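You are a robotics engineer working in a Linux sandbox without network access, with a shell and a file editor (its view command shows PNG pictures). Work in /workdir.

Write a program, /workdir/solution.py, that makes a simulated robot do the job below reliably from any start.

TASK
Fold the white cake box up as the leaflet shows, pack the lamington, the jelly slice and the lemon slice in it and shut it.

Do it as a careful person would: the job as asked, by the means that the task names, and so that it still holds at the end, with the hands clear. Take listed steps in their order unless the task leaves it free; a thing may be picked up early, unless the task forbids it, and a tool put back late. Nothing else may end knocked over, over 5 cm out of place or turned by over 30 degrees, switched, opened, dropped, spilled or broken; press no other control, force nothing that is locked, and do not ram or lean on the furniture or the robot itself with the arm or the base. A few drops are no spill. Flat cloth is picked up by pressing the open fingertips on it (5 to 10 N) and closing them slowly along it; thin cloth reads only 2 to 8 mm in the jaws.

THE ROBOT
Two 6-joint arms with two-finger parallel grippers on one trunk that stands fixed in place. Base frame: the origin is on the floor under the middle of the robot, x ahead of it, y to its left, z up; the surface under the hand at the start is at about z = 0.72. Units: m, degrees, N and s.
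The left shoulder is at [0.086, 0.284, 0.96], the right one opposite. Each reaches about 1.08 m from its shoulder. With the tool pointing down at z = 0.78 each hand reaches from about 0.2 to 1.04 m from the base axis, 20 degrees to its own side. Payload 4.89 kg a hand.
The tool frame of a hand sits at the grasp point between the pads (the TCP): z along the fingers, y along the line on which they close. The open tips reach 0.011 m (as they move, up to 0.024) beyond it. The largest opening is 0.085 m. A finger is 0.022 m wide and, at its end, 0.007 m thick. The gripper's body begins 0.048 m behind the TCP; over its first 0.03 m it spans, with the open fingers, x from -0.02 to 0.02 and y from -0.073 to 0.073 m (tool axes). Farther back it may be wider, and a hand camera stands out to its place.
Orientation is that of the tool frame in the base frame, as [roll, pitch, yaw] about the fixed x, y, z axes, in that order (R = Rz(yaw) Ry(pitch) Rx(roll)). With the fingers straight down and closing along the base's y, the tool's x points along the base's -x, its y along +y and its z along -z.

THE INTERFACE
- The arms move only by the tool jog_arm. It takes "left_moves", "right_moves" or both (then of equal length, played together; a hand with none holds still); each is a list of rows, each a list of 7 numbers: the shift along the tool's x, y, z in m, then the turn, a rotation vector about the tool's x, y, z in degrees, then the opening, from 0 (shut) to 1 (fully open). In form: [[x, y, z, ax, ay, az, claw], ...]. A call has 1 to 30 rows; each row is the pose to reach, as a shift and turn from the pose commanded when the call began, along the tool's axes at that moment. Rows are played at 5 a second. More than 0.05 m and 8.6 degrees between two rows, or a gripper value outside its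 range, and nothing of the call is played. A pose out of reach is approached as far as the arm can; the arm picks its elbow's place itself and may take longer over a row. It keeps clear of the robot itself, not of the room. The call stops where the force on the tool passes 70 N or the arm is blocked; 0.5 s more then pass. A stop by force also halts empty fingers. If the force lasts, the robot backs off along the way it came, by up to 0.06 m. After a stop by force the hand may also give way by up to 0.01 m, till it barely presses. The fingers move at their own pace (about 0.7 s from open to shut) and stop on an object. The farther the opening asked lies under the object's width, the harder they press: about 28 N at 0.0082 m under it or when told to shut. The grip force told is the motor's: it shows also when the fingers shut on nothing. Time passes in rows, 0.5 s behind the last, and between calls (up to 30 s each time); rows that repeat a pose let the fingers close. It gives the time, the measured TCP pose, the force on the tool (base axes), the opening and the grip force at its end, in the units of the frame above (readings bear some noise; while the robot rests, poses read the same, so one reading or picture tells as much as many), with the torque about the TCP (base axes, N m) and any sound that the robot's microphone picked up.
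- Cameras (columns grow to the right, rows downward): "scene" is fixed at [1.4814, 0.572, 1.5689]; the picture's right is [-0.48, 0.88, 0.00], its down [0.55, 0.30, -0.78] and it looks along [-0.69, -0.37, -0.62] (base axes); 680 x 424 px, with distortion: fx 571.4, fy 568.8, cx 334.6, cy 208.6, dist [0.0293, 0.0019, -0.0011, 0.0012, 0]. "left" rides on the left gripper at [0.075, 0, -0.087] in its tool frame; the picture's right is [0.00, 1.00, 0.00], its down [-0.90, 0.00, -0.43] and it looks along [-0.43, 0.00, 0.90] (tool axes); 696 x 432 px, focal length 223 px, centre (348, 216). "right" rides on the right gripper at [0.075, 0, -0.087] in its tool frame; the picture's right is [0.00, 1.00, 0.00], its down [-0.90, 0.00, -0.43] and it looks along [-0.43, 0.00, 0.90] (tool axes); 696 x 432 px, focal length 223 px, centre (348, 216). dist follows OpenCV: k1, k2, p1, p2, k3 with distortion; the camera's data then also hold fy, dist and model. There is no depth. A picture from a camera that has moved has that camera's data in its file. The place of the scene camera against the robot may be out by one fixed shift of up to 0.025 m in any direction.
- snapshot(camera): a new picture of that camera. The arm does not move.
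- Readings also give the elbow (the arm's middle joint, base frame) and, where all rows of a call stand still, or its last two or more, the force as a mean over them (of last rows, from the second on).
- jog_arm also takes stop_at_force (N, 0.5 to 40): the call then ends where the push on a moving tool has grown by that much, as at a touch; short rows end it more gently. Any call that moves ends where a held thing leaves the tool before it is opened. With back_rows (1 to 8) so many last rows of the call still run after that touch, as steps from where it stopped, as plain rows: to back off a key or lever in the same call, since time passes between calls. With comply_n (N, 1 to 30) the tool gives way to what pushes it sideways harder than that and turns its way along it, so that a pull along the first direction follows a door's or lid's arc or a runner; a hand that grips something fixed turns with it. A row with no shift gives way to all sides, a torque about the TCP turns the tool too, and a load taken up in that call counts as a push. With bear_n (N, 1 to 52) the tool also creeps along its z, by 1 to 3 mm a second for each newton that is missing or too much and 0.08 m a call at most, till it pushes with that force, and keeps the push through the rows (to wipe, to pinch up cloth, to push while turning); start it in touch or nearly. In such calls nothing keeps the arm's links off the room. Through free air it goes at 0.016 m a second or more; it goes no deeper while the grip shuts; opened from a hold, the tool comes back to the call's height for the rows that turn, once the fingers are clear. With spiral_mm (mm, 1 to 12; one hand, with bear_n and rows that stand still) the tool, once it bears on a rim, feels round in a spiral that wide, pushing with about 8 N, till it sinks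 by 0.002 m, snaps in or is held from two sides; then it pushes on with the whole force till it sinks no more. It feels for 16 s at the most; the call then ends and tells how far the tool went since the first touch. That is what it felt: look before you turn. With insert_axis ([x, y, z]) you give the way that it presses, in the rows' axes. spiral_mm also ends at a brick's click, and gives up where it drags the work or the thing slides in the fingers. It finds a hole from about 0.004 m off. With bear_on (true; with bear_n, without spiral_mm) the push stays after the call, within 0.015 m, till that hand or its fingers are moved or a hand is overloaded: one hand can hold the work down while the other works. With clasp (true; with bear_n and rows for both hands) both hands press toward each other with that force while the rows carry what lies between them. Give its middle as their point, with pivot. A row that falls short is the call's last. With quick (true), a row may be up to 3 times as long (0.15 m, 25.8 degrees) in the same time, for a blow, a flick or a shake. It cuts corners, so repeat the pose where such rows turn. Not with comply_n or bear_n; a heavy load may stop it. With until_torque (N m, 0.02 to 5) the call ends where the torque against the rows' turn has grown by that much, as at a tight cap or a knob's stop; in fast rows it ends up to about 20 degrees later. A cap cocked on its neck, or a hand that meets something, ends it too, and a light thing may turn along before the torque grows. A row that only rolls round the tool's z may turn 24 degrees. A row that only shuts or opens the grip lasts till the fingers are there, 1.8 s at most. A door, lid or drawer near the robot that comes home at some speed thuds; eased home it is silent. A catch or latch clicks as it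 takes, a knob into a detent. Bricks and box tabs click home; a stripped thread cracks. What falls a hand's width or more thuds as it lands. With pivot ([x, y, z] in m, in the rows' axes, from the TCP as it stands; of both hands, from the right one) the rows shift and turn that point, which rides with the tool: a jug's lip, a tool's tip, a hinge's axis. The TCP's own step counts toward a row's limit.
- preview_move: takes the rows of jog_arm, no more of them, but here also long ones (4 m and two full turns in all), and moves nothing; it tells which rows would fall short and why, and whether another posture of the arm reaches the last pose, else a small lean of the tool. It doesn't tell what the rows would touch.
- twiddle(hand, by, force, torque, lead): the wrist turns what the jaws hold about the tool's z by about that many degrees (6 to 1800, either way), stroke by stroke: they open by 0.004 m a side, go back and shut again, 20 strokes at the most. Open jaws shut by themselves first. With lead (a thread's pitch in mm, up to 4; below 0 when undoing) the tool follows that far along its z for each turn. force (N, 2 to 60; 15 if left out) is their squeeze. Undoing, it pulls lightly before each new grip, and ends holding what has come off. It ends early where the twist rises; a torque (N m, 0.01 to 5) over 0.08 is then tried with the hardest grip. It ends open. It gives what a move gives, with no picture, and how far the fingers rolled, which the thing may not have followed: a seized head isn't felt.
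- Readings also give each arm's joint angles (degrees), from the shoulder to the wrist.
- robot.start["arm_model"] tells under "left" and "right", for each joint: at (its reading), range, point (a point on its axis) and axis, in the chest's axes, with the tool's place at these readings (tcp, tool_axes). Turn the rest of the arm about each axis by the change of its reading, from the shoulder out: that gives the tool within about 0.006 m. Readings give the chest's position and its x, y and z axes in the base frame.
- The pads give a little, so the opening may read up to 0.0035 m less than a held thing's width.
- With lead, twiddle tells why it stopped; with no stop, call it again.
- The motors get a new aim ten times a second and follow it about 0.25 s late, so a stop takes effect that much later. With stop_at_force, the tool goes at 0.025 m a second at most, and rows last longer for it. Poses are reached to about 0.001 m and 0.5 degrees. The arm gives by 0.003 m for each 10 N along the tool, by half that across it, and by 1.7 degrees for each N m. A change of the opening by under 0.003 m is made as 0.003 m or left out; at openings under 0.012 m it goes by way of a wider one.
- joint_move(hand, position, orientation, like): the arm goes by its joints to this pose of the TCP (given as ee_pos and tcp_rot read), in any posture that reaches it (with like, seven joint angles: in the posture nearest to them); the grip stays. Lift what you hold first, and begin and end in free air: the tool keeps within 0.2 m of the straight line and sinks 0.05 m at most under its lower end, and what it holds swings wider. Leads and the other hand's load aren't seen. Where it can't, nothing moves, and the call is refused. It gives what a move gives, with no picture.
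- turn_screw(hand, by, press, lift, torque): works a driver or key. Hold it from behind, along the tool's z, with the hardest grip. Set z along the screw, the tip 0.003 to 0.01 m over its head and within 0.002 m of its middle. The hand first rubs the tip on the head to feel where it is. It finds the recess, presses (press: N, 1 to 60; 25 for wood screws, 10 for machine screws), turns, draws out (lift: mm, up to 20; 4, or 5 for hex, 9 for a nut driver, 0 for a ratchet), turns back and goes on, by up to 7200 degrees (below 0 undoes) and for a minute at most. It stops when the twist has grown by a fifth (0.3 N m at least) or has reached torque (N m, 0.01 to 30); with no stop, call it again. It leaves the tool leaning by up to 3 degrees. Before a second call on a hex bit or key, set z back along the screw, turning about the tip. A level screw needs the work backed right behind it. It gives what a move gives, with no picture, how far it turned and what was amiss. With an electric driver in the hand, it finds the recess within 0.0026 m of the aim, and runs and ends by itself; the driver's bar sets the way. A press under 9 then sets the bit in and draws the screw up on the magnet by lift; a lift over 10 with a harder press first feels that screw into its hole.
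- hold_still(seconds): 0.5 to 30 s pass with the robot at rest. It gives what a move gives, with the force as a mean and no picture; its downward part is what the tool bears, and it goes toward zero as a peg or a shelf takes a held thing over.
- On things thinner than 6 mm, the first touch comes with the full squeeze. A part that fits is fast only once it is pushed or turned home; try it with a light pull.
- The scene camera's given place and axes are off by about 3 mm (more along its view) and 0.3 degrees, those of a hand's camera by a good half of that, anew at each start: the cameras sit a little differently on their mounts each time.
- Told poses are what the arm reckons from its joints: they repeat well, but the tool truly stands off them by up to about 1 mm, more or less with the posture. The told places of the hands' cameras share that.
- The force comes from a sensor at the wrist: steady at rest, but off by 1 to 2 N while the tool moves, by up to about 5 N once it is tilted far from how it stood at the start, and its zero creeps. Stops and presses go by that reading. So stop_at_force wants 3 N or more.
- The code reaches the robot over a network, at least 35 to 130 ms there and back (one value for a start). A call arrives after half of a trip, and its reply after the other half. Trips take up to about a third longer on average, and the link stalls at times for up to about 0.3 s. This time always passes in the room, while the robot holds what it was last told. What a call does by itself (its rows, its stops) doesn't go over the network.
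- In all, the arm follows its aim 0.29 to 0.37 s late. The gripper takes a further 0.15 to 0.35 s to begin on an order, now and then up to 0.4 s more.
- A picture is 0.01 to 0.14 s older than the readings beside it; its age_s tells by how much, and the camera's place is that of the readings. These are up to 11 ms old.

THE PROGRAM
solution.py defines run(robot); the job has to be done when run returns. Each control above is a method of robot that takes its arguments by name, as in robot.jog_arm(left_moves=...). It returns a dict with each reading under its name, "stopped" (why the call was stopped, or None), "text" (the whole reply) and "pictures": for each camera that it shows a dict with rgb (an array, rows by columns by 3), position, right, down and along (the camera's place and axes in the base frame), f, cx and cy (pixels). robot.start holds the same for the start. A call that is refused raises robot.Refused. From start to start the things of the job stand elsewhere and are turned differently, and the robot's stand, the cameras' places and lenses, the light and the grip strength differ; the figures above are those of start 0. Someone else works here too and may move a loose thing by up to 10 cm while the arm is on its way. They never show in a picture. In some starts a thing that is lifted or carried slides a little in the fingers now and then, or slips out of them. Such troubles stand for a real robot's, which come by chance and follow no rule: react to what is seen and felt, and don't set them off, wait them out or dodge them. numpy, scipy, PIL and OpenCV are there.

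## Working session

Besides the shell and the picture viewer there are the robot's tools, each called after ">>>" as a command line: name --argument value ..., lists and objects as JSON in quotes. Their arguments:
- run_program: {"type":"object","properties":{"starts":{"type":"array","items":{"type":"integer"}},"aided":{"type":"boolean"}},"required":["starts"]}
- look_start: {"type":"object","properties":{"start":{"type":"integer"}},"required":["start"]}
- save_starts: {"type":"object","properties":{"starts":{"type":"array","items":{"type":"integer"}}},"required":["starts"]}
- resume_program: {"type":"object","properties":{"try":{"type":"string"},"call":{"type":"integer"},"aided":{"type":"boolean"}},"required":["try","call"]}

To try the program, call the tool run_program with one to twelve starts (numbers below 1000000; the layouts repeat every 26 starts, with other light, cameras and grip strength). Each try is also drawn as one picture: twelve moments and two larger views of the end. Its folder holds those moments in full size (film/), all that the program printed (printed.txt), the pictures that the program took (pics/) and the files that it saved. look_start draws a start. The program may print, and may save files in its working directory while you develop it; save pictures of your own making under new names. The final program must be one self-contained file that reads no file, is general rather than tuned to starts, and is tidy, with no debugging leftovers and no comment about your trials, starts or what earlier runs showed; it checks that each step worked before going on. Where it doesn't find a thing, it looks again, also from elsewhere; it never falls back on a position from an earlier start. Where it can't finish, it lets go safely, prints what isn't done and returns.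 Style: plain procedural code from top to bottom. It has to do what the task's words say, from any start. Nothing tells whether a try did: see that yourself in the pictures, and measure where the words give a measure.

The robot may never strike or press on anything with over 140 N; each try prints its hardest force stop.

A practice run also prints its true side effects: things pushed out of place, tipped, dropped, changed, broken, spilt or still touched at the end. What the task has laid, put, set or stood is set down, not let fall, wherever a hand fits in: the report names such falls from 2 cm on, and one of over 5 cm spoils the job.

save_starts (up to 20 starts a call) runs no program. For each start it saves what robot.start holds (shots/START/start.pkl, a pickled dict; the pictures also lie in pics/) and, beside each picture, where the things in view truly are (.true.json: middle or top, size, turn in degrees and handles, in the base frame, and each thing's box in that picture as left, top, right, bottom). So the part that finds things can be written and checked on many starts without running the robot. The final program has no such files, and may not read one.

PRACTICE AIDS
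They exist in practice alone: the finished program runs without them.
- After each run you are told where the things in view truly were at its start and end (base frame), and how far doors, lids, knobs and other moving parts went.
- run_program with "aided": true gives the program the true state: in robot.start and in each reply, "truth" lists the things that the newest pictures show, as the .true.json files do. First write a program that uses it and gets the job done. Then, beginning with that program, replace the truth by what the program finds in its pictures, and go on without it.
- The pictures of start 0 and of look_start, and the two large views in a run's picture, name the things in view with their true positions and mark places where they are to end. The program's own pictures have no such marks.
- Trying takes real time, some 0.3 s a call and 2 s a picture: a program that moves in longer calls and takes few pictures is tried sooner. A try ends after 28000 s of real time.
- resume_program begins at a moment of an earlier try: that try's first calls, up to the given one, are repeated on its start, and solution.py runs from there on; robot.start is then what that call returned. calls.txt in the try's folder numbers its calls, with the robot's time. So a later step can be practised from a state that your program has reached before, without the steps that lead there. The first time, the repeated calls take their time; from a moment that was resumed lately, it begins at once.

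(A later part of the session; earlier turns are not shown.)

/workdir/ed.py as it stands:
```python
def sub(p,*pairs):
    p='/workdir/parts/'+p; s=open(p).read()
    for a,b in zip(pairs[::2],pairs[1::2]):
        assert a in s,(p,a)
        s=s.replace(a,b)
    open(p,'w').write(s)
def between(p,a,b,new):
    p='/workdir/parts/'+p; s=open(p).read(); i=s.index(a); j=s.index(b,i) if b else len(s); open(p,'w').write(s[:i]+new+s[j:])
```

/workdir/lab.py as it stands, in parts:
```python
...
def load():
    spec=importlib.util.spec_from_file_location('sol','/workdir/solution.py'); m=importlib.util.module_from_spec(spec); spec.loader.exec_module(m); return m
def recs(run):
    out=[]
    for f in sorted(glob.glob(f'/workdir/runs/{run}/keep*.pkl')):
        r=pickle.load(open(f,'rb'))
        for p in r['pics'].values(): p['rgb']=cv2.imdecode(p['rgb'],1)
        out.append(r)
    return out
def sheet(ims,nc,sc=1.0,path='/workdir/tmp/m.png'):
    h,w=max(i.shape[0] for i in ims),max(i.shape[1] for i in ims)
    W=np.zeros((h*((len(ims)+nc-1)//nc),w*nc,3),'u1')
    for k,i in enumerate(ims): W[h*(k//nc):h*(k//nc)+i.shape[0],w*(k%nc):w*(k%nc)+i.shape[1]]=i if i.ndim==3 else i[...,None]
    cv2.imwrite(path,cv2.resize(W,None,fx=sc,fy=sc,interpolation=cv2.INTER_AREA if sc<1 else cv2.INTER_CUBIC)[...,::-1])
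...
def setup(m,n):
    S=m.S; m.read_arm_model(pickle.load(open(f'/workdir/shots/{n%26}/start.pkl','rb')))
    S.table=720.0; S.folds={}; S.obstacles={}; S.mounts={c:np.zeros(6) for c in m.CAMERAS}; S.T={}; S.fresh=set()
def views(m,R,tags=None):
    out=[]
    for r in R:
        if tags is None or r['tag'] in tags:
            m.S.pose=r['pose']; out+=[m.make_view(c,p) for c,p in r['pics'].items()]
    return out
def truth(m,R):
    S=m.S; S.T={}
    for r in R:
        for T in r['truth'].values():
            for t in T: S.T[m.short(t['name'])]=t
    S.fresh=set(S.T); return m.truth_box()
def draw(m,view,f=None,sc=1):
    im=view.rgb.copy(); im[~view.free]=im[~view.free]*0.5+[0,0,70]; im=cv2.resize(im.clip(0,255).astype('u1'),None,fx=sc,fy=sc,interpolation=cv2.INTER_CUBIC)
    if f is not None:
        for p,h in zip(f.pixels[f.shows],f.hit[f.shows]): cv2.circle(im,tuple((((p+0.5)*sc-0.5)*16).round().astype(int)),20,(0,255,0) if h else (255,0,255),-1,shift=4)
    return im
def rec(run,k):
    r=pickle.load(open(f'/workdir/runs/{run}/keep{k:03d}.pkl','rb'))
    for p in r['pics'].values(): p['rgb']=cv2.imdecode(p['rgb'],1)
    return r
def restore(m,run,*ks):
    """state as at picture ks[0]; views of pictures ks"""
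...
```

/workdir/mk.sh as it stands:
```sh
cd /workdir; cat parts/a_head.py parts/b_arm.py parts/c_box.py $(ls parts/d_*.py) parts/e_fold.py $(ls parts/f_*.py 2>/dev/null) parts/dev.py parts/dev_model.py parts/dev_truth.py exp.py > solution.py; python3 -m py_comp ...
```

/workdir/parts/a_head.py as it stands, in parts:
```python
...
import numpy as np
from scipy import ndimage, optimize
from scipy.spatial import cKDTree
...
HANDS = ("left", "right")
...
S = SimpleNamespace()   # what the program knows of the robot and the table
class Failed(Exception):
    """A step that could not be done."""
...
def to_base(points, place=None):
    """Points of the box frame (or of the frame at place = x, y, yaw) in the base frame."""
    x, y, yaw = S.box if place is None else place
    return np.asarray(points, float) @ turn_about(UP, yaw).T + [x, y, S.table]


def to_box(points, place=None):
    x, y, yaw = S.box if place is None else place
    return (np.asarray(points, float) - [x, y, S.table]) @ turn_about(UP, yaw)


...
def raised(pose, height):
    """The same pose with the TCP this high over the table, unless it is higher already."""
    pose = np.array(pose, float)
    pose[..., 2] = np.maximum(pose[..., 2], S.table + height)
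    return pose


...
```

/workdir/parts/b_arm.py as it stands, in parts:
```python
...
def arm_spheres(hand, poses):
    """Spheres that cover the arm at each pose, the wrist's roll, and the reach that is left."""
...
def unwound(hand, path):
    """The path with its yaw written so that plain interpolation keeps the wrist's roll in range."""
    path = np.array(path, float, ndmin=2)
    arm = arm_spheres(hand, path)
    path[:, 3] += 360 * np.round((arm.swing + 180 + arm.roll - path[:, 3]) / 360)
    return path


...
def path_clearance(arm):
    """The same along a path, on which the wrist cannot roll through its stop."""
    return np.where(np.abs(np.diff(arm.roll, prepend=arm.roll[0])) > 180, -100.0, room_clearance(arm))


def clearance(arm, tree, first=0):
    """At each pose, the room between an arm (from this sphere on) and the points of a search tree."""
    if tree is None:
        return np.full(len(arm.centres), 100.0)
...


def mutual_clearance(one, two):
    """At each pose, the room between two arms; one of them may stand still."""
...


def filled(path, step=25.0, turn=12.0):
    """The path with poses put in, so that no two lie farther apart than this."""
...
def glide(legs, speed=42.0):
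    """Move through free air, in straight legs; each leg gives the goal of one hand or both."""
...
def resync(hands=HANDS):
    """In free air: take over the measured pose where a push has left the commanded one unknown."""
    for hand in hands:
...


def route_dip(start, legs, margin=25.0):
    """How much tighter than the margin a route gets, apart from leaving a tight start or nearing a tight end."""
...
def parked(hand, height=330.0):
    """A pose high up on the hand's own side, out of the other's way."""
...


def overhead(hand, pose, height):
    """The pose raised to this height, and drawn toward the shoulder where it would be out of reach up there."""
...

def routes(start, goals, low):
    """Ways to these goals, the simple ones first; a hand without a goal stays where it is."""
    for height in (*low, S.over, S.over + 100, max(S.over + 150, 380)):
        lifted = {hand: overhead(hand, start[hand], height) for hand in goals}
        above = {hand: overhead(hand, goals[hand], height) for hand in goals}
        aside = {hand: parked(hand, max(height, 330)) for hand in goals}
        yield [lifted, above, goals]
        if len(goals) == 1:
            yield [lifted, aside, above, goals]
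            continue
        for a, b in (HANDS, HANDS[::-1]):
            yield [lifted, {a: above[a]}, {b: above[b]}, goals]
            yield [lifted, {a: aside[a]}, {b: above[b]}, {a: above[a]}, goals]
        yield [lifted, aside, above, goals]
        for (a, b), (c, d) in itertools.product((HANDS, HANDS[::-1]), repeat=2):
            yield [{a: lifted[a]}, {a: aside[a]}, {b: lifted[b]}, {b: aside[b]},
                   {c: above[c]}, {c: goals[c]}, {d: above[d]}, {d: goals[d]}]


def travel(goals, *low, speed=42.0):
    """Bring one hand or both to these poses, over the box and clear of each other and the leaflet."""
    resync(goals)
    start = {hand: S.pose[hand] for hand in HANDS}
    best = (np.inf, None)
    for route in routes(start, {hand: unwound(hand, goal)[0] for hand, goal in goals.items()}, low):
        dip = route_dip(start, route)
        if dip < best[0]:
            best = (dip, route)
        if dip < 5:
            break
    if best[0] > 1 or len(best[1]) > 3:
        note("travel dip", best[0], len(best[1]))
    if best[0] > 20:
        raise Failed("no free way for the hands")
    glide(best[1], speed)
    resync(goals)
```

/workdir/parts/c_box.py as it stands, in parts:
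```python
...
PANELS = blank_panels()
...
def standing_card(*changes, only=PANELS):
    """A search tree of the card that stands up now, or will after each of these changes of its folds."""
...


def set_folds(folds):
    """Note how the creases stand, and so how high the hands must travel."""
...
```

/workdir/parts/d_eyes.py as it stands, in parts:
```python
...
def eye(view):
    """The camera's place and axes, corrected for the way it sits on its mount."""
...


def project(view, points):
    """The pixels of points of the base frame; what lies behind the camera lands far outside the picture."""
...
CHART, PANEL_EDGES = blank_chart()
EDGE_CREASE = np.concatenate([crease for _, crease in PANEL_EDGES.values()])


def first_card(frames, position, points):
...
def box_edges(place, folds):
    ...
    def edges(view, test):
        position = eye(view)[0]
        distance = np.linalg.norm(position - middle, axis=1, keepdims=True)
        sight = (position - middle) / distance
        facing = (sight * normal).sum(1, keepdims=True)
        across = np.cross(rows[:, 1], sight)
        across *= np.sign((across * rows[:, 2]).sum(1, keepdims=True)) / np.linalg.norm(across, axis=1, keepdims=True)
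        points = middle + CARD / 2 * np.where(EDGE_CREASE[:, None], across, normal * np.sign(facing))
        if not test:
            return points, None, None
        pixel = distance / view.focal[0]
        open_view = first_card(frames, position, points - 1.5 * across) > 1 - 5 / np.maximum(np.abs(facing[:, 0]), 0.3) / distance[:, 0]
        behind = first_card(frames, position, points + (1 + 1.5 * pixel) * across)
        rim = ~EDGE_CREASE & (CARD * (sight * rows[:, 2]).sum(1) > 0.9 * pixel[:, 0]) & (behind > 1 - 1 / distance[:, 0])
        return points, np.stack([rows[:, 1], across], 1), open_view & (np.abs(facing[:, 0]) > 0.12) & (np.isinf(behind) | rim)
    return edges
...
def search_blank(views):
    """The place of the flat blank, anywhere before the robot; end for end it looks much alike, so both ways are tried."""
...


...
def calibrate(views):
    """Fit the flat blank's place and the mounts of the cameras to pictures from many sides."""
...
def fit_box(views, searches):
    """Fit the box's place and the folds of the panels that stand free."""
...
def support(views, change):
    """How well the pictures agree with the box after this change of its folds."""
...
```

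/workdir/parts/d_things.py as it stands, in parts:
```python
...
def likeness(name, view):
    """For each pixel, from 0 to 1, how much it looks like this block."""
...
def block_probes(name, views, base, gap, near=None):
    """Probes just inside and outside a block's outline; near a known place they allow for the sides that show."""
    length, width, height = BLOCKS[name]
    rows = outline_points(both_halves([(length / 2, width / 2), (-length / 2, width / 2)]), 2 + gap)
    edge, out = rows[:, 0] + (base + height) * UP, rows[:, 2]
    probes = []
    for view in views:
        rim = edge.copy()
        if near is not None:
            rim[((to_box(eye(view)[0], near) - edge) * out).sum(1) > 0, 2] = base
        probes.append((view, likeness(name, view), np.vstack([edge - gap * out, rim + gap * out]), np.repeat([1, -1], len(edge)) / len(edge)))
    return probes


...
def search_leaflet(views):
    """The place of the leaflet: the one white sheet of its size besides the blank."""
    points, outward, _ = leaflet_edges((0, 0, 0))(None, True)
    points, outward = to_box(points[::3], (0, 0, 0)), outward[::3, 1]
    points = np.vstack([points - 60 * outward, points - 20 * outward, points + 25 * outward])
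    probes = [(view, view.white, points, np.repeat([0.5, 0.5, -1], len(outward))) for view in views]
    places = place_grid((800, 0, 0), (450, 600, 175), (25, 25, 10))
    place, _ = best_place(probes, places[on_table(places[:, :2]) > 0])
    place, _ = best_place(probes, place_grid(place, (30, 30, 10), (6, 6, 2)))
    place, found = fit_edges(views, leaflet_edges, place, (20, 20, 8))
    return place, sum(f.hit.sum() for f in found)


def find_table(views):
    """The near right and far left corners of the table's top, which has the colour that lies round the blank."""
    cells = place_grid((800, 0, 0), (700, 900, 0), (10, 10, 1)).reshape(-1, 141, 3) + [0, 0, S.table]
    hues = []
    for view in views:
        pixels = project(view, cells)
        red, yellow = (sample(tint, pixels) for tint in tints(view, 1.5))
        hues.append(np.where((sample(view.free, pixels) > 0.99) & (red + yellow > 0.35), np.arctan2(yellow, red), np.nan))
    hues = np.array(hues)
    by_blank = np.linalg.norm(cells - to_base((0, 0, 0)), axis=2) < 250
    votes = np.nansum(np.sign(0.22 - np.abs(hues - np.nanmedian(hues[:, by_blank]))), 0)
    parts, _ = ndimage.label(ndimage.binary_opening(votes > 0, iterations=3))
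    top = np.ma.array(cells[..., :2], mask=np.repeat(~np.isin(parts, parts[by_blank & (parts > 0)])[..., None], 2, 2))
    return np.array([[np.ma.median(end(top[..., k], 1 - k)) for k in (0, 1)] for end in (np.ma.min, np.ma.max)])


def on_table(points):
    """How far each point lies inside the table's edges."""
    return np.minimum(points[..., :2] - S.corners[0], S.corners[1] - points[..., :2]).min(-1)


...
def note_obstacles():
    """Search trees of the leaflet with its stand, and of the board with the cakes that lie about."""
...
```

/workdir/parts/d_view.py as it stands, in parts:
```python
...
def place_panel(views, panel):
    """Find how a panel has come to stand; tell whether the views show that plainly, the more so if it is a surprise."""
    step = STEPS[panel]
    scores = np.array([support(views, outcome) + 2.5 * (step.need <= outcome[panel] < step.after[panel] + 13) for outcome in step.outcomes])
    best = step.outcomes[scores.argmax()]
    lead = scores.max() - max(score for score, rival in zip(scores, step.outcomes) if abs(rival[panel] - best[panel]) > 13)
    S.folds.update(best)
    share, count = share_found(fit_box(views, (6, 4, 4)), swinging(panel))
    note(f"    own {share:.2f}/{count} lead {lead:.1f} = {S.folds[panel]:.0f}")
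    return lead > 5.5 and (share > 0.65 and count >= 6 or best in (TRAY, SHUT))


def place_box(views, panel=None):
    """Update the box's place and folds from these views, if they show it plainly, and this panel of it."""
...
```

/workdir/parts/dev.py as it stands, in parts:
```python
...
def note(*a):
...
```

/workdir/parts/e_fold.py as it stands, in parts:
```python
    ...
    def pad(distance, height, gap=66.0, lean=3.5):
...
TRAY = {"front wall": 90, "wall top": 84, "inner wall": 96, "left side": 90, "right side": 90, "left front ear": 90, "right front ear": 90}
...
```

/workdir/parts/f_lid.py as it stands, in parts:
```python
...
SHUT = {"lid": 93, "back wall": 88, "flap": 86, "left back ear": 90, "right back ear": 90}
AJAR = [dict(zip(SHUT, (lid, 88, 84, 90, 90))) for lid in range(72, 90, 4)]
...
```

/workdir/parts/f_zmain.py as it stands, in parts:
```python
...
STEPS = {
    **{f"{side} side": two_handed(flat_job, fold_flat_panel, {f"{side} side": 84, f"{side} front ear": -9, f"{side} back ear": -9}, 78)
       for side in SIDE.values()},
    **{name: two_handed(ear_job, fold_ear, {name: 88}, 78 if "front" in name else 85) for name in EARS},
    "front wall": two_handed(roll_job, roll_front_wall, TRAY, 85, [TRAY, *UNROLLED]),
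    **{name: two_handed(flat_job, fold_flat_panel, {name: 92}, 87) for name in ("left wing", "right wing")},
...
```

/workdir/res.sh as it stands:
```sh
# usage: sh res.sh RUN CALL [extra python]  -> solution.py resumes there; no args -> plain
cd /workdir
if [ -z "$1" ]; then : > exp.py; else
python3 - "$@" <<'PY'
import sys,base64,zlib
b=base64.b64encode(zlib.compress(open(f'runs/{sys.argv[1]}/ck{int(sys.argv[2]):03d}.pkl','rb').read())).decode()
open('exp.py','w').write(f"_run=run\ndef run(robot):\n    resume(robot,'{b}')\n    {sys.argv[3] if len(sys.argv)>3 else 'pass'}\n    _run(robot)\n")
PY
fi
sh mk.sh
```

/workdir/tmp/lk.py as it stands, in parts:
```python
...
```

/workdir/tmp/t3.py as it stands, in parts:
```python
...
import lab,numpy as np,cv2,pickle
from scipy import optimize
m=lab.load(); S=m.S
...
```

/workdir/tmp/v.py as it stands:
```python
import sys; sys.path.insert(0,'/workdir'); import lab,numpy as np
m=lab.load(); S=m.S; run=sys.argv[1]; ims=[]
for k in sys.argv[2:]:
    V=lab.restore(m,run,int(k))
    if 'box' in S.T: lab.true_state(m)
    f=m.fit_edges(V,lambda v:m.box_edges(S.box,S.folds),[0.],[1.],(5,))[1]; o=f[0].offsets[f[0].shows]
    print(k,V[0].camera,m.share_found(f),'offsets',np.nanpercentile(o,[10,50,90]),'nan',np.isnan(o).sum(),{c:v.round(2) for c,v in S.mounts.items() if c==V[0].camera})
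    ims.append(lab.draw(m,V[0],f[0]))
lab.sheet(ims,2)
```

View /workdir/tmp/m.png

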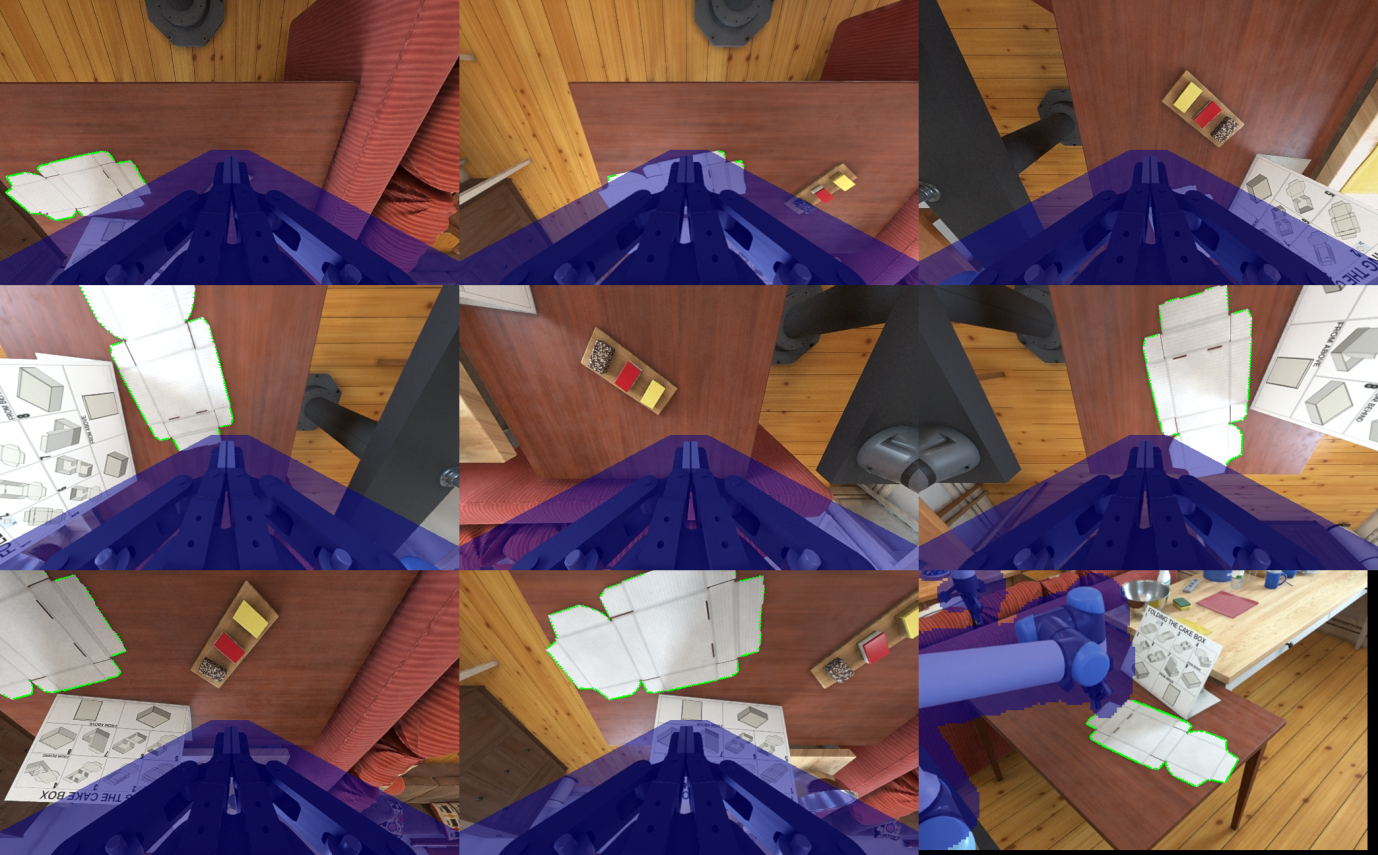

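```bash
cd /workdir && python3 - <<'E'
from ed import *
between('d_things.py','''    votes = np.nansum(np.sign(0.22''','''

def on_table''','''    votes = np.nansum(np.sign(0.22 - np.abs(hues - np.nanmedian(hues[:, by_blank]))), 0).clip(-2, 2) - 0.1
    total = np.pad(votes.cumsum(0).cumsum(1), (1, 0))
    strips = total[:, None] - total
    y1, y0, x1 = np.unravel_index((strips - np.minimum.accumulate(strips, 2))[np.tril(np.ones(len(total), bool))[..., None] * np.ones(strips.shape, bool)].argmax(), strips.shape)
''')
between('d_things.py','''    total = np.pad(votes''','''

def on_table''','''    total = np.pad(votes.cumsum(0).cumsum(1), (1, 0))
    best = (-np.inf, None)
    for low, high in itertools.combinations(range(len(total)), 2):
        strip = total[high] - total[low]
        gain = strip - np.minimum.accumulate(strip)
        if gain.max() > best[0]:
            best = (gain.max(), [cells[low, strip[:gain.argmax() + 1].argmin(), :2], cells[high - 1, gain.argmax() - 1, :2]])
    return np.array(best[1])
''')
sub('d_things.py','''    probes = [(view, view.white, points, np.repeat([0.5, 0.5, -1], len(outward))) for view in views]
''','''    probes = []
    for view in views:
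        image = view.white.copy()
        for _, _, _, outline in PANELS.values():
            cv2.fillPoly(image, [project(view, to_base(np.pad(outline, ((0, 0), (0, 1))))).astype(np.int32)], 0)
        probes.append((view, image, points, np.repeat([0.5, 0.5, -1], len(outward))))
''')
sub('a_head.py','from scipy import ndimage, optimize','from scipy import optimize')
E
sh res.sh; cat > tmp/sv3.py <<'E'
import sys; sys.path.insert(0,'/workdir'); import lab,numpy as np,glob,time
m=lab.load(); S=m.S; np.set_printoptions(precision=0)
for run in sys.argv[1:]:
    if run.startswith('034'):
        R=lab.recs(run); lab.setup(m,int(run.split('start')[1])); S.carrier=None; V=lab.views(m,R,('survey','parked')); lab.truth(m,R)
    else:
        V=[lab.restore(m,run,k)[0] for k in range(1,10)]; S.T=lab.rec(run,16)['T']
    S.box=m.search_blank(V); m.calibrate(V); t0=time.time(); S.corners=m.find_table(V); t1=time.time()-t0; p,e=m.search_leaflet(V); t=S.T.get('cake box leaflet')
    print(run,S.corners.T.ravel(),S.corners[1]-S.corners[0],'%.1f'%t1,p,e,t and (t['centre'][:2],t['yaw']-90),flush=True)
E
(OMP_NUM_THREADS=1 timeout 500 python3 tmp/sv3.py 034_start{0,1,3,4,7,8,9,11,13,15,21} > tmp/o1 2>&1 &  OMP_NUM_THREADS=1 timeout 500 python3 tmp/sv3.py 034_start22 041_start{28,30,35,44} 043_start{27,29,31,33,37,39} > tmp/o2 2>&1; wait); cat tmp/o1 tmp/o2; grep -n ndimage parts/*
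```

```text
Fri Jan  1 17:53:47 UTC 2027
034_start0 [ 180. 1350. -350.  440.] [1170.  790.] 0.1 [ 645. -237.   96.] 284 ([0.645, -0.236], -264.0)
034_start1 [ 180. 1360. -400.  390.] [1180.  790.] 0.1 [ 655. -269.   97.] 250 ([0.653, -0.267], -263.0)
034_start3 [ 230. 1410. -450.  340.] [1180.  790.] 0.1 [ 617. -333.   89.] 295 ([0.616, -0.332], 89.0)
034_start4 [ 180. 1350. -350.  440.] [1170.  790.] 0.1 [ 659. -256.   90.] 270 ([0.659, -0.255], -270.0)
034_start7 [ 220. 1400. -300.  490.] [1180.  790.] 0.1 [ 726. -177.   95.] 238 ([0.726, -0.176], -266.0)
034_start8 [ 170. 1350. -350.  440.] [1180.  790.] 0.1 [ 658. -242.   93.] 257 ([0.658, -0.242], -267.0)
034_start9 [ 500. 1300. -690.  500.] [ 800. 1190.] 0.1 [1120. -323. -181.] 282 None
034_start11 [ 410. 1200. -580.  600.] [ 790. 1180.] 0.1 [1049. -126.  173.] 283 ([1.047, -0.127], -187.0)
034_start13 [ 550. 1350. -640.  560.] [ 800. 1200.] 0.1 [1238. -202.  174.] 222 None
034_start15 [ 510. 1300. -670.  500.] [ 790. 1170.] 0.1 [1169. -181.  177.] 265 None
034_start21 [ 300. 1100. -590.  600.] [ 800. 1190.] 0.1 [ 997.  -95. -179.] 238 ([0.996, -0.094], -179.0)
034_start22 [ 140. 1300. -500.  290.] [1160.  790.] 0.1 [ 604. -354.   88.] 294 ([0.604, -0.352], 88.0)
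041_start28 [ 170. 1350. -350.  440.] [1180.  790.] 0.1 [ 623. -217.  100.] 242 ([0.623, -0.217], -260.0)
041_start30 [ 170. 1360. -350.  440.] [1190.  790.] 0.1 [ 659. -255.   90.] 214 ([0.659, -0.255], -270.0)
041_start35 [ 500. 1300. -680.  500.] [ 800. 1180.] 0.1 [1119. -322.  179.] 223 None
041_start44 [ 500. 1290. -580.  600.] [ 790. 1180.] 0.1 [1173.  -59. -175.] 197 None
043_start27 [ 180. 1350. -400.  390.] [1170.  790.] 0.1 [ 654. -267.   97.] 223 ([0.653, -0.267], -263.0)
043_start29 [ 220. 1400. -450.  340.] [1180.  790.] 0.1 [ 613. -333.   89.] 269 ([0.616, -0.332], 89.0)
043_start31 [ 180. 1350. -390.  390.] [1170.  780.] 0.1 [ 696. -283.   91.] 247 ([0.696, -0.281], -269.0)
043_start33 [ 220. 1400. -300.  490.] [1180.  790.] 0.1 [ 727. -176.   94.] 190 ([0.726, -0.176], -266.0)
043_start37 [ 400. 1200. -580.  600.] [ 800. 1180.] 0.1 [1047. -127.  173.] 191 ([1.047, -0.127], -187.0)
043_start39 [ 560. 1350. -620.  560.] [ 790. 1180.] 0.1 [1238. -200.  174.] 158 None
```

```bash
cd /workdir && cat tmp/dbg.py | head -30; cat > tmp/rt.py <<'E'
import sys; sys.path.insert(0,'/workdir'); import lab,numpy as np,pickle
m=lab.load(); S=m.S; np.set_printoptions(precision=0,linewidth=220)
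st,T,last=pickle.load(open(f'runs/{sys.argv[1]}/ck{int(sys.argv[2]):03d}.pkl','rb')); vars(S).update(st); S.T=T; S.last=last; S.fresh=set(); m.note_obstacles()
c=m.STEPS[sys.argv[3]].plan(sys.argv[3]); goals={c.holder:m.raised(c.hold,105),c.worker:m.raised(c.start,S.over)}; goals={h:m.unwound(h,g)[0] for h,g in goals.items()}
print(c.worker,'box',S.box,'over',S.over,'leaflet',S.leaflet); print(S.pose); print(goals)
def parts(start,legs):
    now, poses = dict(start), {hand: [] for hand in m.HANDS}; ends=[]
    for leg in legs:
        goal = {**now, **leg}; count = 1 + max(len(m.filled([now[h], goal[h]])) for h in m.HANDS)
        for h in m.HANDS: poses[h] += list(np.linspace(now[h], goal[h], count))
        now = goal; ends.append(len(poses['left']))
    arms, card = [m.arm_spheres(h, np.array(poses[h])) for h in m.HANDS], m.standing_card()
    room = np.minimum([m.mutual_clearance(*arms), *(m.path_clearance(a) for a in arms), *(m.clearance(a, card) + 10 for a in arms)], 25)
    level = np.minimum(np.maximum.accumulate(room, 1), np.maximum.accumulate(room[:, ::-1], 1)[:, ::-1]); d=level-room
    return ' '.join(f"{n}:{d[i].max():.0f}@{np.searchsorted(ends,d[i].argmax(),'right')}(room {room[i][d[i].argmax()]:.0f})" for i,n in enumerate(['mut','L','R','cL','cR']) if d[i].max()>3)
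for r in m.routes(dict(S.pose),goals,()): print(len(r),parts(S.pose,r))
E
python3 tmp/rt.py 043_start33 205 "left wing"; grep -n "lid" runs/043_start31/printed.txt | grep see | head -8;  python3 tmp/v.py 043_start31 76 77 81 86
```

```text
import sys; sys.path.insert(0,'.')
import fake,lab,numpy as np
load=lab.load
def patched():
    m=load(); rd=m.route_dip; tr=m.travel
    def travel(goals,*a,**k):
        try: tr(goals,*a,**k)
        except m.Failed:
            S=m.S; start=dict(S.pose)
            for route in list(m.routes(start,{h:m.unwound(h,g)[0] for h,g in goals.items()},a))[:2]:
                now, poses = dict(start), {hand: [] for hand in m.HANDS}
                for leg in route:
                    goal = {**now, **leg}
                    count = 1 + max(len(m.filled([now[hand], goal[hand]],60,30)) for hand in m.HANDS)
                    for hand in m.HANDS: poses[hand] += list(np.linspace(now[hand], goal[hand], count))
                    now = goal
                arms=[m.arm_spheres(h,np.array(poses[h])) for h in m.HANDS]; card=m.standing_card()
                print('start',start,'route',route,file=sys.stderr)
                print('mutual',m.mutual_clearance(*arms).round(),file=sys.stderr)
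                for a in arms: print('room',m.path_clearance(a).round(),'\nspare',a.spare.round(),'\ncard',m.clearance(a,card).round(),file=sys.stderr)
            sys.exit()
    m.travel=travel; return m
lab.load=patched
fake.one(int(sys.argv[1]))
left box [ 522.   80. -148.] over 130.21079355022007 leaflet [ 727. -176.   94.]
{'left': array([ 520.,  330., 1050.,  180.,    0.,    0.,    0.]), 'right': array([525., 124., 880., 302.,   0.,   0.,   0.])}
{'right': array([654., 221., 825., 167., -31.,   7.,   0.]), 'left': array([764., 120., 850.,  32.,   2.,  -3.,   1.])}
3 mut:44@1(room -19)
4 mut:25@1(room -0)
5 mut:68@3(room -43)
4 mut:68@2(room -43)
5 mut:9@3(room 16) R:24@1(room 1)
4 mut:26@2(room -1) R:24@1(room 1)
8 mut:9@6(room 16) R:24@3(room 1)
8 mut:58@6(room -33) R:24@3(room 1)
8 mut:9@6(room 16) R:24@1(room 1)
8 mut:58@6(room -33) R:24@1(room 1)
3 mut:61@1(room -36)
4 mut:34@2(room -9)
5 mut:80@3(room -55)
4 mut:80@2(room -55)
5 mut:34@3(room -9) R:7@1(room 18)
4 mut:34@2(room -9) R:7@1(room 18)
8 mut:67@6(room -42) R:7@3(room 18)
8 mut:55@5(room -30) R:7@3(room 18)
8 mut:67@6(room -42) R:7@1(room 18)
8 mut:55@5(room -30) R:7@1(room 18)
3 mut:84@1(room -59)
4 mut:66@2(room -41)
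5 mut:92@3(room -67)
4 mut:92@2(room -67)
5 mut:66@3(room -41)
4 mut:66@2(room -41)
8 mut:79@7(room -54)
8 mut:55@5(room -30)
8 mut:79@7(room -54)
8 mut:55@5(room -30)
147:820   see#76 r lid  0.89/114 err(0.7,2.4,0.1) lid=88/93
149:820   see#76 r lid SEARCH 1.00/87 err(0.7,-2.0,0.3) lid=93/93
151:820   see#77 rs lid  0.90/201 err(1.0,2.7,-0.1) lid=86/93
160:862   see#81 r lid  0.91/112 err(0.9,2.8,-0.0) IW=96/92 lid=88/93 WT=84/88
162:862   see#82 rs lid  0.92/200 err(1.2,2.8,-0.3) IW=96/92 lid=86/93 WT=84/88
171:905   see#86 r lid  0.82/113 err(0.6,1.1,0.1) IW=96/91 lid=89/94 WT=84/88
174:910   see#88 lr   0.91/298 err(-0.1,0.3,-0.2) IW=96/91 lid=91/94 WT=84/88
175:917   see#89 l   0.92/100 err(-0.3,4.9,-0.2) IW=96/91 lid=91/94 WT=84/88
76 right (np.float64(0.7215189873417721), np.int64(79)) offsets [-3.2 -1.2  0.2] nan 13 {'right': array([ 0. , -1.9, -0.9, -0.2,  0. ,  0.1])}
77 scene (np.float64(0.8461538461538461), np.int64(65)) offsets [-2.4 -1.  -0.1] nan 2 {'scene': array([-13. , -10.7,   8.6,  -0. ,  -0.1,   0.4])}
81 right (np.float64(0.8214285714285714), np.int64(84)) offsets [-3.3 -1.4  0.9] nan 0 {'right': array([ 0. , -1.9, -0.9, -0.2,  0. ,  0.1])}
86 right (np.float64(0.8372093023255814), np.int64(86)) offsets [-4.3 -1.   1. ] nan 0 {'right': array([ 0. , -1.9, -0.9, -0.2,  0. ,  0.1])}
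```

View /workdir/tmp/m.png

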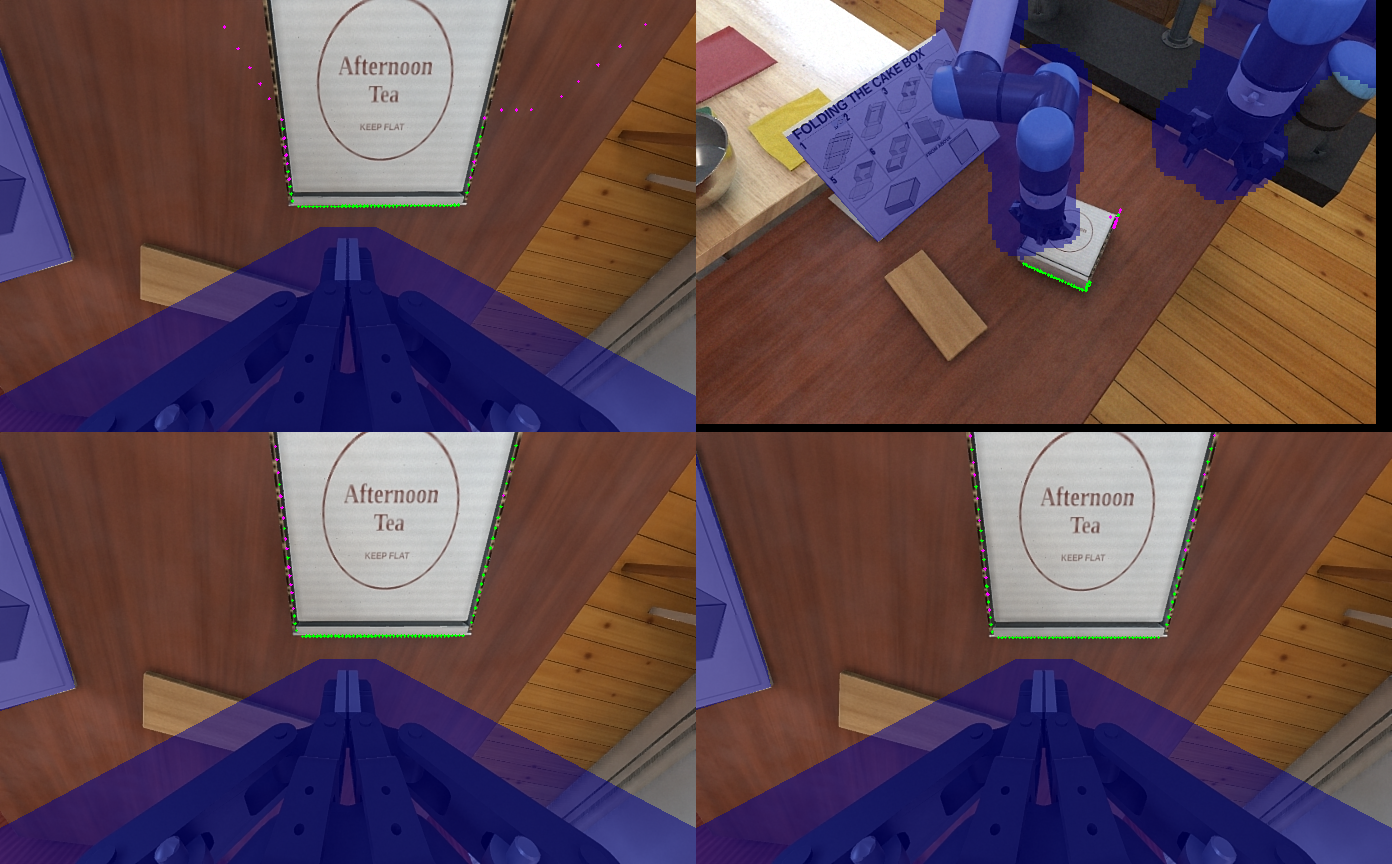

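```bash
cd /workdir && python3 - <<'E'
from ed import *
sub('d_eyes.py','''EDGE_CREASE = np.concatenate([crease for _, crease in PANEL_EDGES.values()])
''','''EDGE_CREASE = np.concatenate([crease for _, crease in PANEL_EDGES.values()])
EDGE_OF_LID = np.concatenate([np.full(len(rows), name == "lid") for name, (rows, _) in PANEL_EDGES.items()])
''','''        return points, np.stack([rows[:, 1], across], 1), open_view''','''        if folds.get("lid", 0) > 70:        # the dark gap round a shut lid shows better than the rims beside it
            rim = EDGE_OF_LID & ((sight * rows[:, 2]).sum(1) < 0.3)
        return points, np.stack([rows[:, 1], across], 1), open_view''')
E
sh res.sh; cat > tmp/lid.py <<'E'
import sys; sys.path.insert(0,'/workdir'); import lab,numpy as np,re,glob
m=lab.load(); S=m.S; ims=[]
for run in sys.argv[1:]:
    ks=sorted({(int(a),b) for a,b in re.findall(r'see#(\d+) (\w+) lid ',open(f'runs/{run}/printed.txt').read())})
    for k,c in ks:
        if len(c)>1: continue
        V=lab.restore(m,run,k); m.set_folds(m.SHUT); print(run,end=' '); ok=m.place_box(V,'lid')
        print('      ',ok,[round(m.support(V,o)) for o in [m.SHUT,*m.AJAR[4::-1]]],m.to_box(m.eye(V[0])[0]))
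        ims.append(lab.draw(m,V[0],m.fit_box(V,(4,))[0])[:260])
lab.sheet(ims[:15],3,0.7)
E
OMP_NUM_THREADS=1 python3 tmp/lid.py 039_start22 041_start28 041_start30 043_start{27,29,31,39} | cut -c1-150
```

```text
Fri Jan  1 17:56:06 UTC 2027
039_start22 840     own 0.86/64 lead 34.1 = 95
840   see#80 r lid  0.91/187 err(0.4,-0.6,0.1) IW=96/90 lid=95/94 WT=84/89
       True [72, 27, 22, 18, -6, -12] [  30.6 -110.8  243.4]
041_start28 963     own 0.96/45 lead 38.3 = 94
963   see#94 r lid  0.98/160 err(1.1,1.6,0.1) lid=94/93 WT=84/87
       True [86, 62, 56, 54, 36, 22] [ 31.3 112.9 248.5]
041_start28 978     own 1.00/37 lead 35.8 = 93
978   see#97 l lid  1.00/132 err(0.7,1.3,0.1)? lid=93/93 WT=84/87
       True [62, 42, 28, 13, 13, 14] [-47.8 111.9 247.5]
041_start28 984     own 0.96/57 lead 38.4 = 92
984   see#100 l lid  0.93/171 err(0.7,-0.6,0.1)? lid=92/93 WT=84/87
       True [58, 16, -1, -21, -23, -23] [ -47.8 -110.7  247.7]
041_start30 890     own 1.00/57 lead 50.9 = 92
890   see#87 r lid  0.86/178 err(0.1,-0.4,0.0) LW=88/93 lid=92/93
       True [66, 35, 17, -3, -6, -7] [ -46.  -110.9  243.8]
043_start27 962     own 1.00/60 lead 26.0 = 93
962   see#92 r lid  0.80/143 err(0.5,0.0,0.1) LW=89/94 lid=93/93
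       True [53, 19, 12, 24, 29, 0] [  8.5  78.9 249.9]
043_start29 916     own 1.00/64 lead 43.4 = 93
916   see#78 l lid  1.00/122 err(0.2,-1.2,0.2) IW=96/92 lid=93/92 WT=84/88
       True [70, 40, 14, 3, -12, -43] [ 31.9   1.2 247.8]
043_start31 820     own 1.00/60 lead 32.6 = 93
820   see#76 r lid  1.00/107 err(0.7,0.1,0.3) lid=93/93
       True [58, 25, 14, -8, 16, -24] [  7.3 -29.2 246.3]
043_start31 862     own 1.00/60 lead 24.5 = 94
862   see#81 r lid  1.00/107 err(0.9,0.2,0.1) IW=96/92 lid=94/93 WT=84/88
       True [53, 22, 16, 16, 17, -20] [  9.2 -32.2 246.4]
043_start31 905     own 1.00/60 lead 9.8 = 95
905   see#86 r lid  1.00/107 err(0.6,-0.3,0.1) IW=96/91 lid=95/94 WT=84/88
       True [42, 24, 16, -9, 17, -23] [  7.7 -32.3 246.6]
043_start31 945     own 0.90/58 lead 13.9 = 95
945   see#90 r lid  0.93/104 err(0.8,2.7,0.1) IW=96/91 lid=95/94 WT=84/89
       True [48, 31, 7, 12, 11, -22] [  8.7 -27.5 246.8]
043_start39 909     own 1.00/64 lead 42.8 = 94
909   see#81 r lid  1.00/117 err(0.4,0.5,0.1) IW=96/92 lid=94/93 WT=84/88
       True [65, 34, 6, -2, -11, -45] [ 34.9  -2.7 246.2]
```

View /workdir/tmp/m.png

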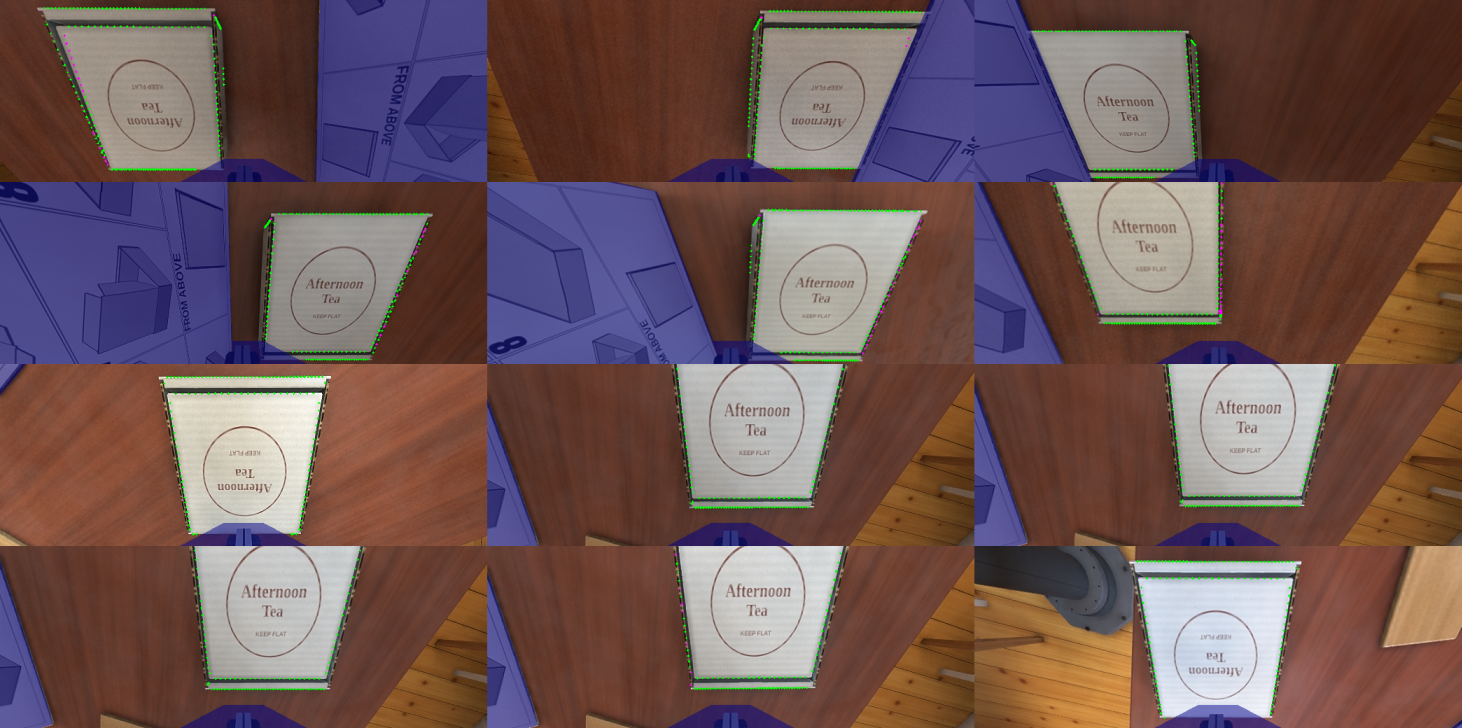

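```bash
cd /workdir && python3 - <<'E'
from ed import *
between('b_arm.py','def routes(',None,'''def routes(start, goals, low):
    """Ways to these goals, the simple ones first; a hand without a goal stays where it is."""
    for height in (*low, S.over, S.over + 100, max(S.over + 150, 380)):
        lifted = {hand: overhead(hand, start[hand], height) for hand in goals}
        above = {hand: overhead(hand, goals[hand], height) for hand in goals}
        yield [lifted, above, goals]
        for a, b in (HANDS, HANDS[::-1]) if len(goals) == 2 else ():
            yield [lifted, {a: above[a]}, {b: above[b]}, goals]
            yield [{hand: leg[hand]} for hand in (a, b) for leg in (lifted, above, goals)]


def best_route(start, goals, low):
    """The first way that has room enough, or else the least tight one, and by how much it is too tight."""
    best = (np.inf, None)
    for route in routes(start, goals, low):
        best = min(best, (route_dip(start, route), route), key=lambda entry: entry[0])
        if best[0] < 5:
            break
    return best


def travel(goals, *low, speed=42.0):
    """Bring one hand or both to these poses, over the box and clear of each other and the leaflet."""
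    resync(goals)
    start, goals = dict(S.pose), {hand: unwound(hand, goal)[0] for hand, goal in goals.items()}
    dip, route = best_route(start, goals, low)
    if dip >= 5:
        aside = {hand: parked(hand) for hand in goals}
        (out, away), (back, onto) = best_route(start, aside, low), best_route({**start, **aside}, goals, low)
        if max(out, back) < dip - 2:
            dip, route = max(out, back), away + onto
    if dip > 5 or len(route) > 4:
        note("travel dip", dip, len(route))
    if dip > 20:
        raise Failed("no free way for the hands")
    glide(route, speed)
    resync(goals)
''')
sub('d_view.py',' or best in (TRAY, SHUT))',')','lead > 5.5 and (share > 0.65 and count >= 6)','lead > 5.5 and share > 0.65 and count >= 6')
E
sh res.sh; grep -B1 -h "front wall  " runs/043*/printed.txt | grep own; cat >> tmp/rt.py <<'E'
S.robot=None; m.resync=lambda g:None; m.glide=lambda r,s:print('route',len(r)); m.travel(goals)
E
python3 tmp/rt.py 043_start33 205 "left wing" | tail -2; python3 tmp/lk.py lam 043_start29:63 >/dev/null; cp tmp/m.png tmp/a.png;  python3 tmp/lk.py jel 043_start29:67 043_start27:80 > /dev/null; python3 -c "
import lab,cv2
a=cv2.imread('tmp/a.png')[...,::-1];b=cv2.imread('tmp/m.png')[...,::-1]
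import numpy as np
ims=[np.hstack([a,b])]+[lab.rec('043_start29',63)['pics']['right']['rgb']]
lab.sheet(ims,2)"
```

```text
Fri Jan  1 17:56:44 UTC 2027
510     own 1.00/45 lead 59.3 = 90
495     own 1.00/45 lead 56.6 = 90
432     own 1.00/45 lead 61.7 = 90
537     own 1.00/45 lead 58.1 = 90
494     own 1.00/45 lead 58.7 = 90
6 mut:55@2(room -30)
537 travel dip 22.2 7Traceback (most recent call last):
  File "/workdir/tmp/rt.py", line 17, in <module>
    S.robot=None; m.resync=lambda g:None; m.glide=lambda r,s:print('route',len(r)); m.travel(goals)
                                                                                    ~~~~~~~~^^^^^^^
  File "/workdir/solution.py", line 437, in travel
    raise Failed("no free way for the hands")
sol.Failed: no free way for the hands
```

View /workdir/tmp/m.png

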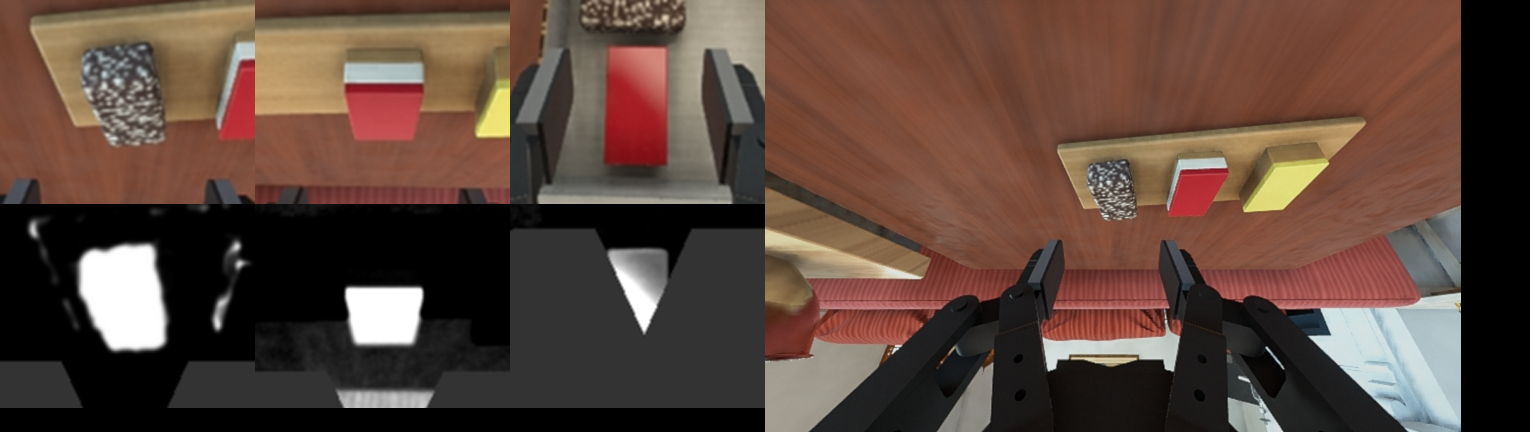

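```bash
cd /workdir && python3 - <<'E'
from ed import *
sub('d_things.py','''        probes.append((view, likeness(name, view), np.vstack([edge - gap * out, rim + gap * out])''','''        inner = rim if name == "lamington" else edge       # only the lamington's sides are like its top
        probes.append((view, likeness(name, view), np.vstack([inner - gap * out, rim + gap * out])''')
E
sh res.sh; sed -i '/^for r in m.routes(dict/,$d' tmp/rt.py; cat >> tmp/rt.py <<'E'
aside={h:m.parked(h) for h in m.HANDS}
for a,b in ((dict(S.pose),aside),(aside,goals)):
    print()
    for r in m.routes(a,b,()): print(len(r),parts(a,r))
E
python3 tmp/rt.py 043_start33 205 "left wing"; sed -i 's/^for run in \[\(.*\)\]+sys.argv\[1:\]:/for run in [\1]+sys.argv[1:]:/' tmp/ds.py; OMP_NUM_THREADS=1 python3 tmp/ds.py 043_start{27,29,31,39} > /dev/null;  OMP_NUM_THREADS=1 python3 tmp/ds3.py lam
```

```text
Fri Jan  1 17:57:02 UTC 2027
left box [ 522.   80. -148.] over 130.21079355022007 leaflet [ 727. -176.   94.]
{'left': array([ 520.,  330., 1050.,  180.,    0.,    0.,    0.]), 'right': array([525., 124., 880., 302.,   0.,   0.,   0.])}
{'right': array([654., 221., 825., 167., -31.,   7.,   0.]), 'left': array([764., 120., 850.,  32.,   2.,  -3.,   1.])}

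3 R:24@1(room 1)
4 R:24@2(room 1)
6 R:24@4(room 1)
4 R:24@1(room 1)
6 R:24@1(room 1)
3 R:7@1(room 18)
4 R:7@2(room 18)
6 R:7@4(room 18)
4 R:7@1(room 18)
6 R:7@1(room 18)
3 
4 
6 
4 
6 

3 mut:26@1(room -1) R:22@1(room 3)
4 mut:9@2(room 16) R:22@2(room 3)
6 mut:9@4(room 16) R:22@4(room 3)
4 mut:68@2(room -43) R:22@1(room 3)
6 mut:58@4(room -33) R:22@1(room 3)
3 mut:34@1(room -9) R:4@1(room 21)
4 mut:34@2(room -9) R:4@2(room 21)
6 mut:67@4(room -42) R:4@4(room 21)
4 mut:80@2(room -55) R:4@1(room 21)
6 mut:55@2(room -30) R:4@1(room 21)
3 mut:66@1(room -41)
4 mut:66@2(room -41)
6 mut:79@5(room -54)
4 mut:92@2(room -67)
6 mut:55@2(room -30)
lamington 54 score pct [0.55 0.72 0.94] err [ 1.68  4.31 19.96] false [0.3  0.3  0.32 0.41] hidden [0.35, 0.37, 0.37, 0.36, 0.34, 0.38, 0.38, 0.39, 0.27]
     041_start30 77 3 d 232 score 0.55 [ 0.72  2.16 -1.5 ]
     041_start30 46 10 d 264 score 0.58 [-17.79  -9.05   0.5 ]
     043_start29 74 3 d 181 score 0.62 [ 1.52 -0.47  1.5 ]
     043_start29 72 3 d 186 score 0.66 [ 1.99 -1.15  0.5 ]
     041_start30 82 3 d 162 score 0.70 [ 2.96  3.4  -0.5 ]
     041_start30 46 10 d 264 score 0.58 [-17.79  -9.05   0.5 ]
     043_start27 69 10 d 210 score 0.76 [-9.45  3.75  0.5 ]
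     043_start27 73 10 d 210 score 0.79 [-8.05  2.91  0.5 ]
```

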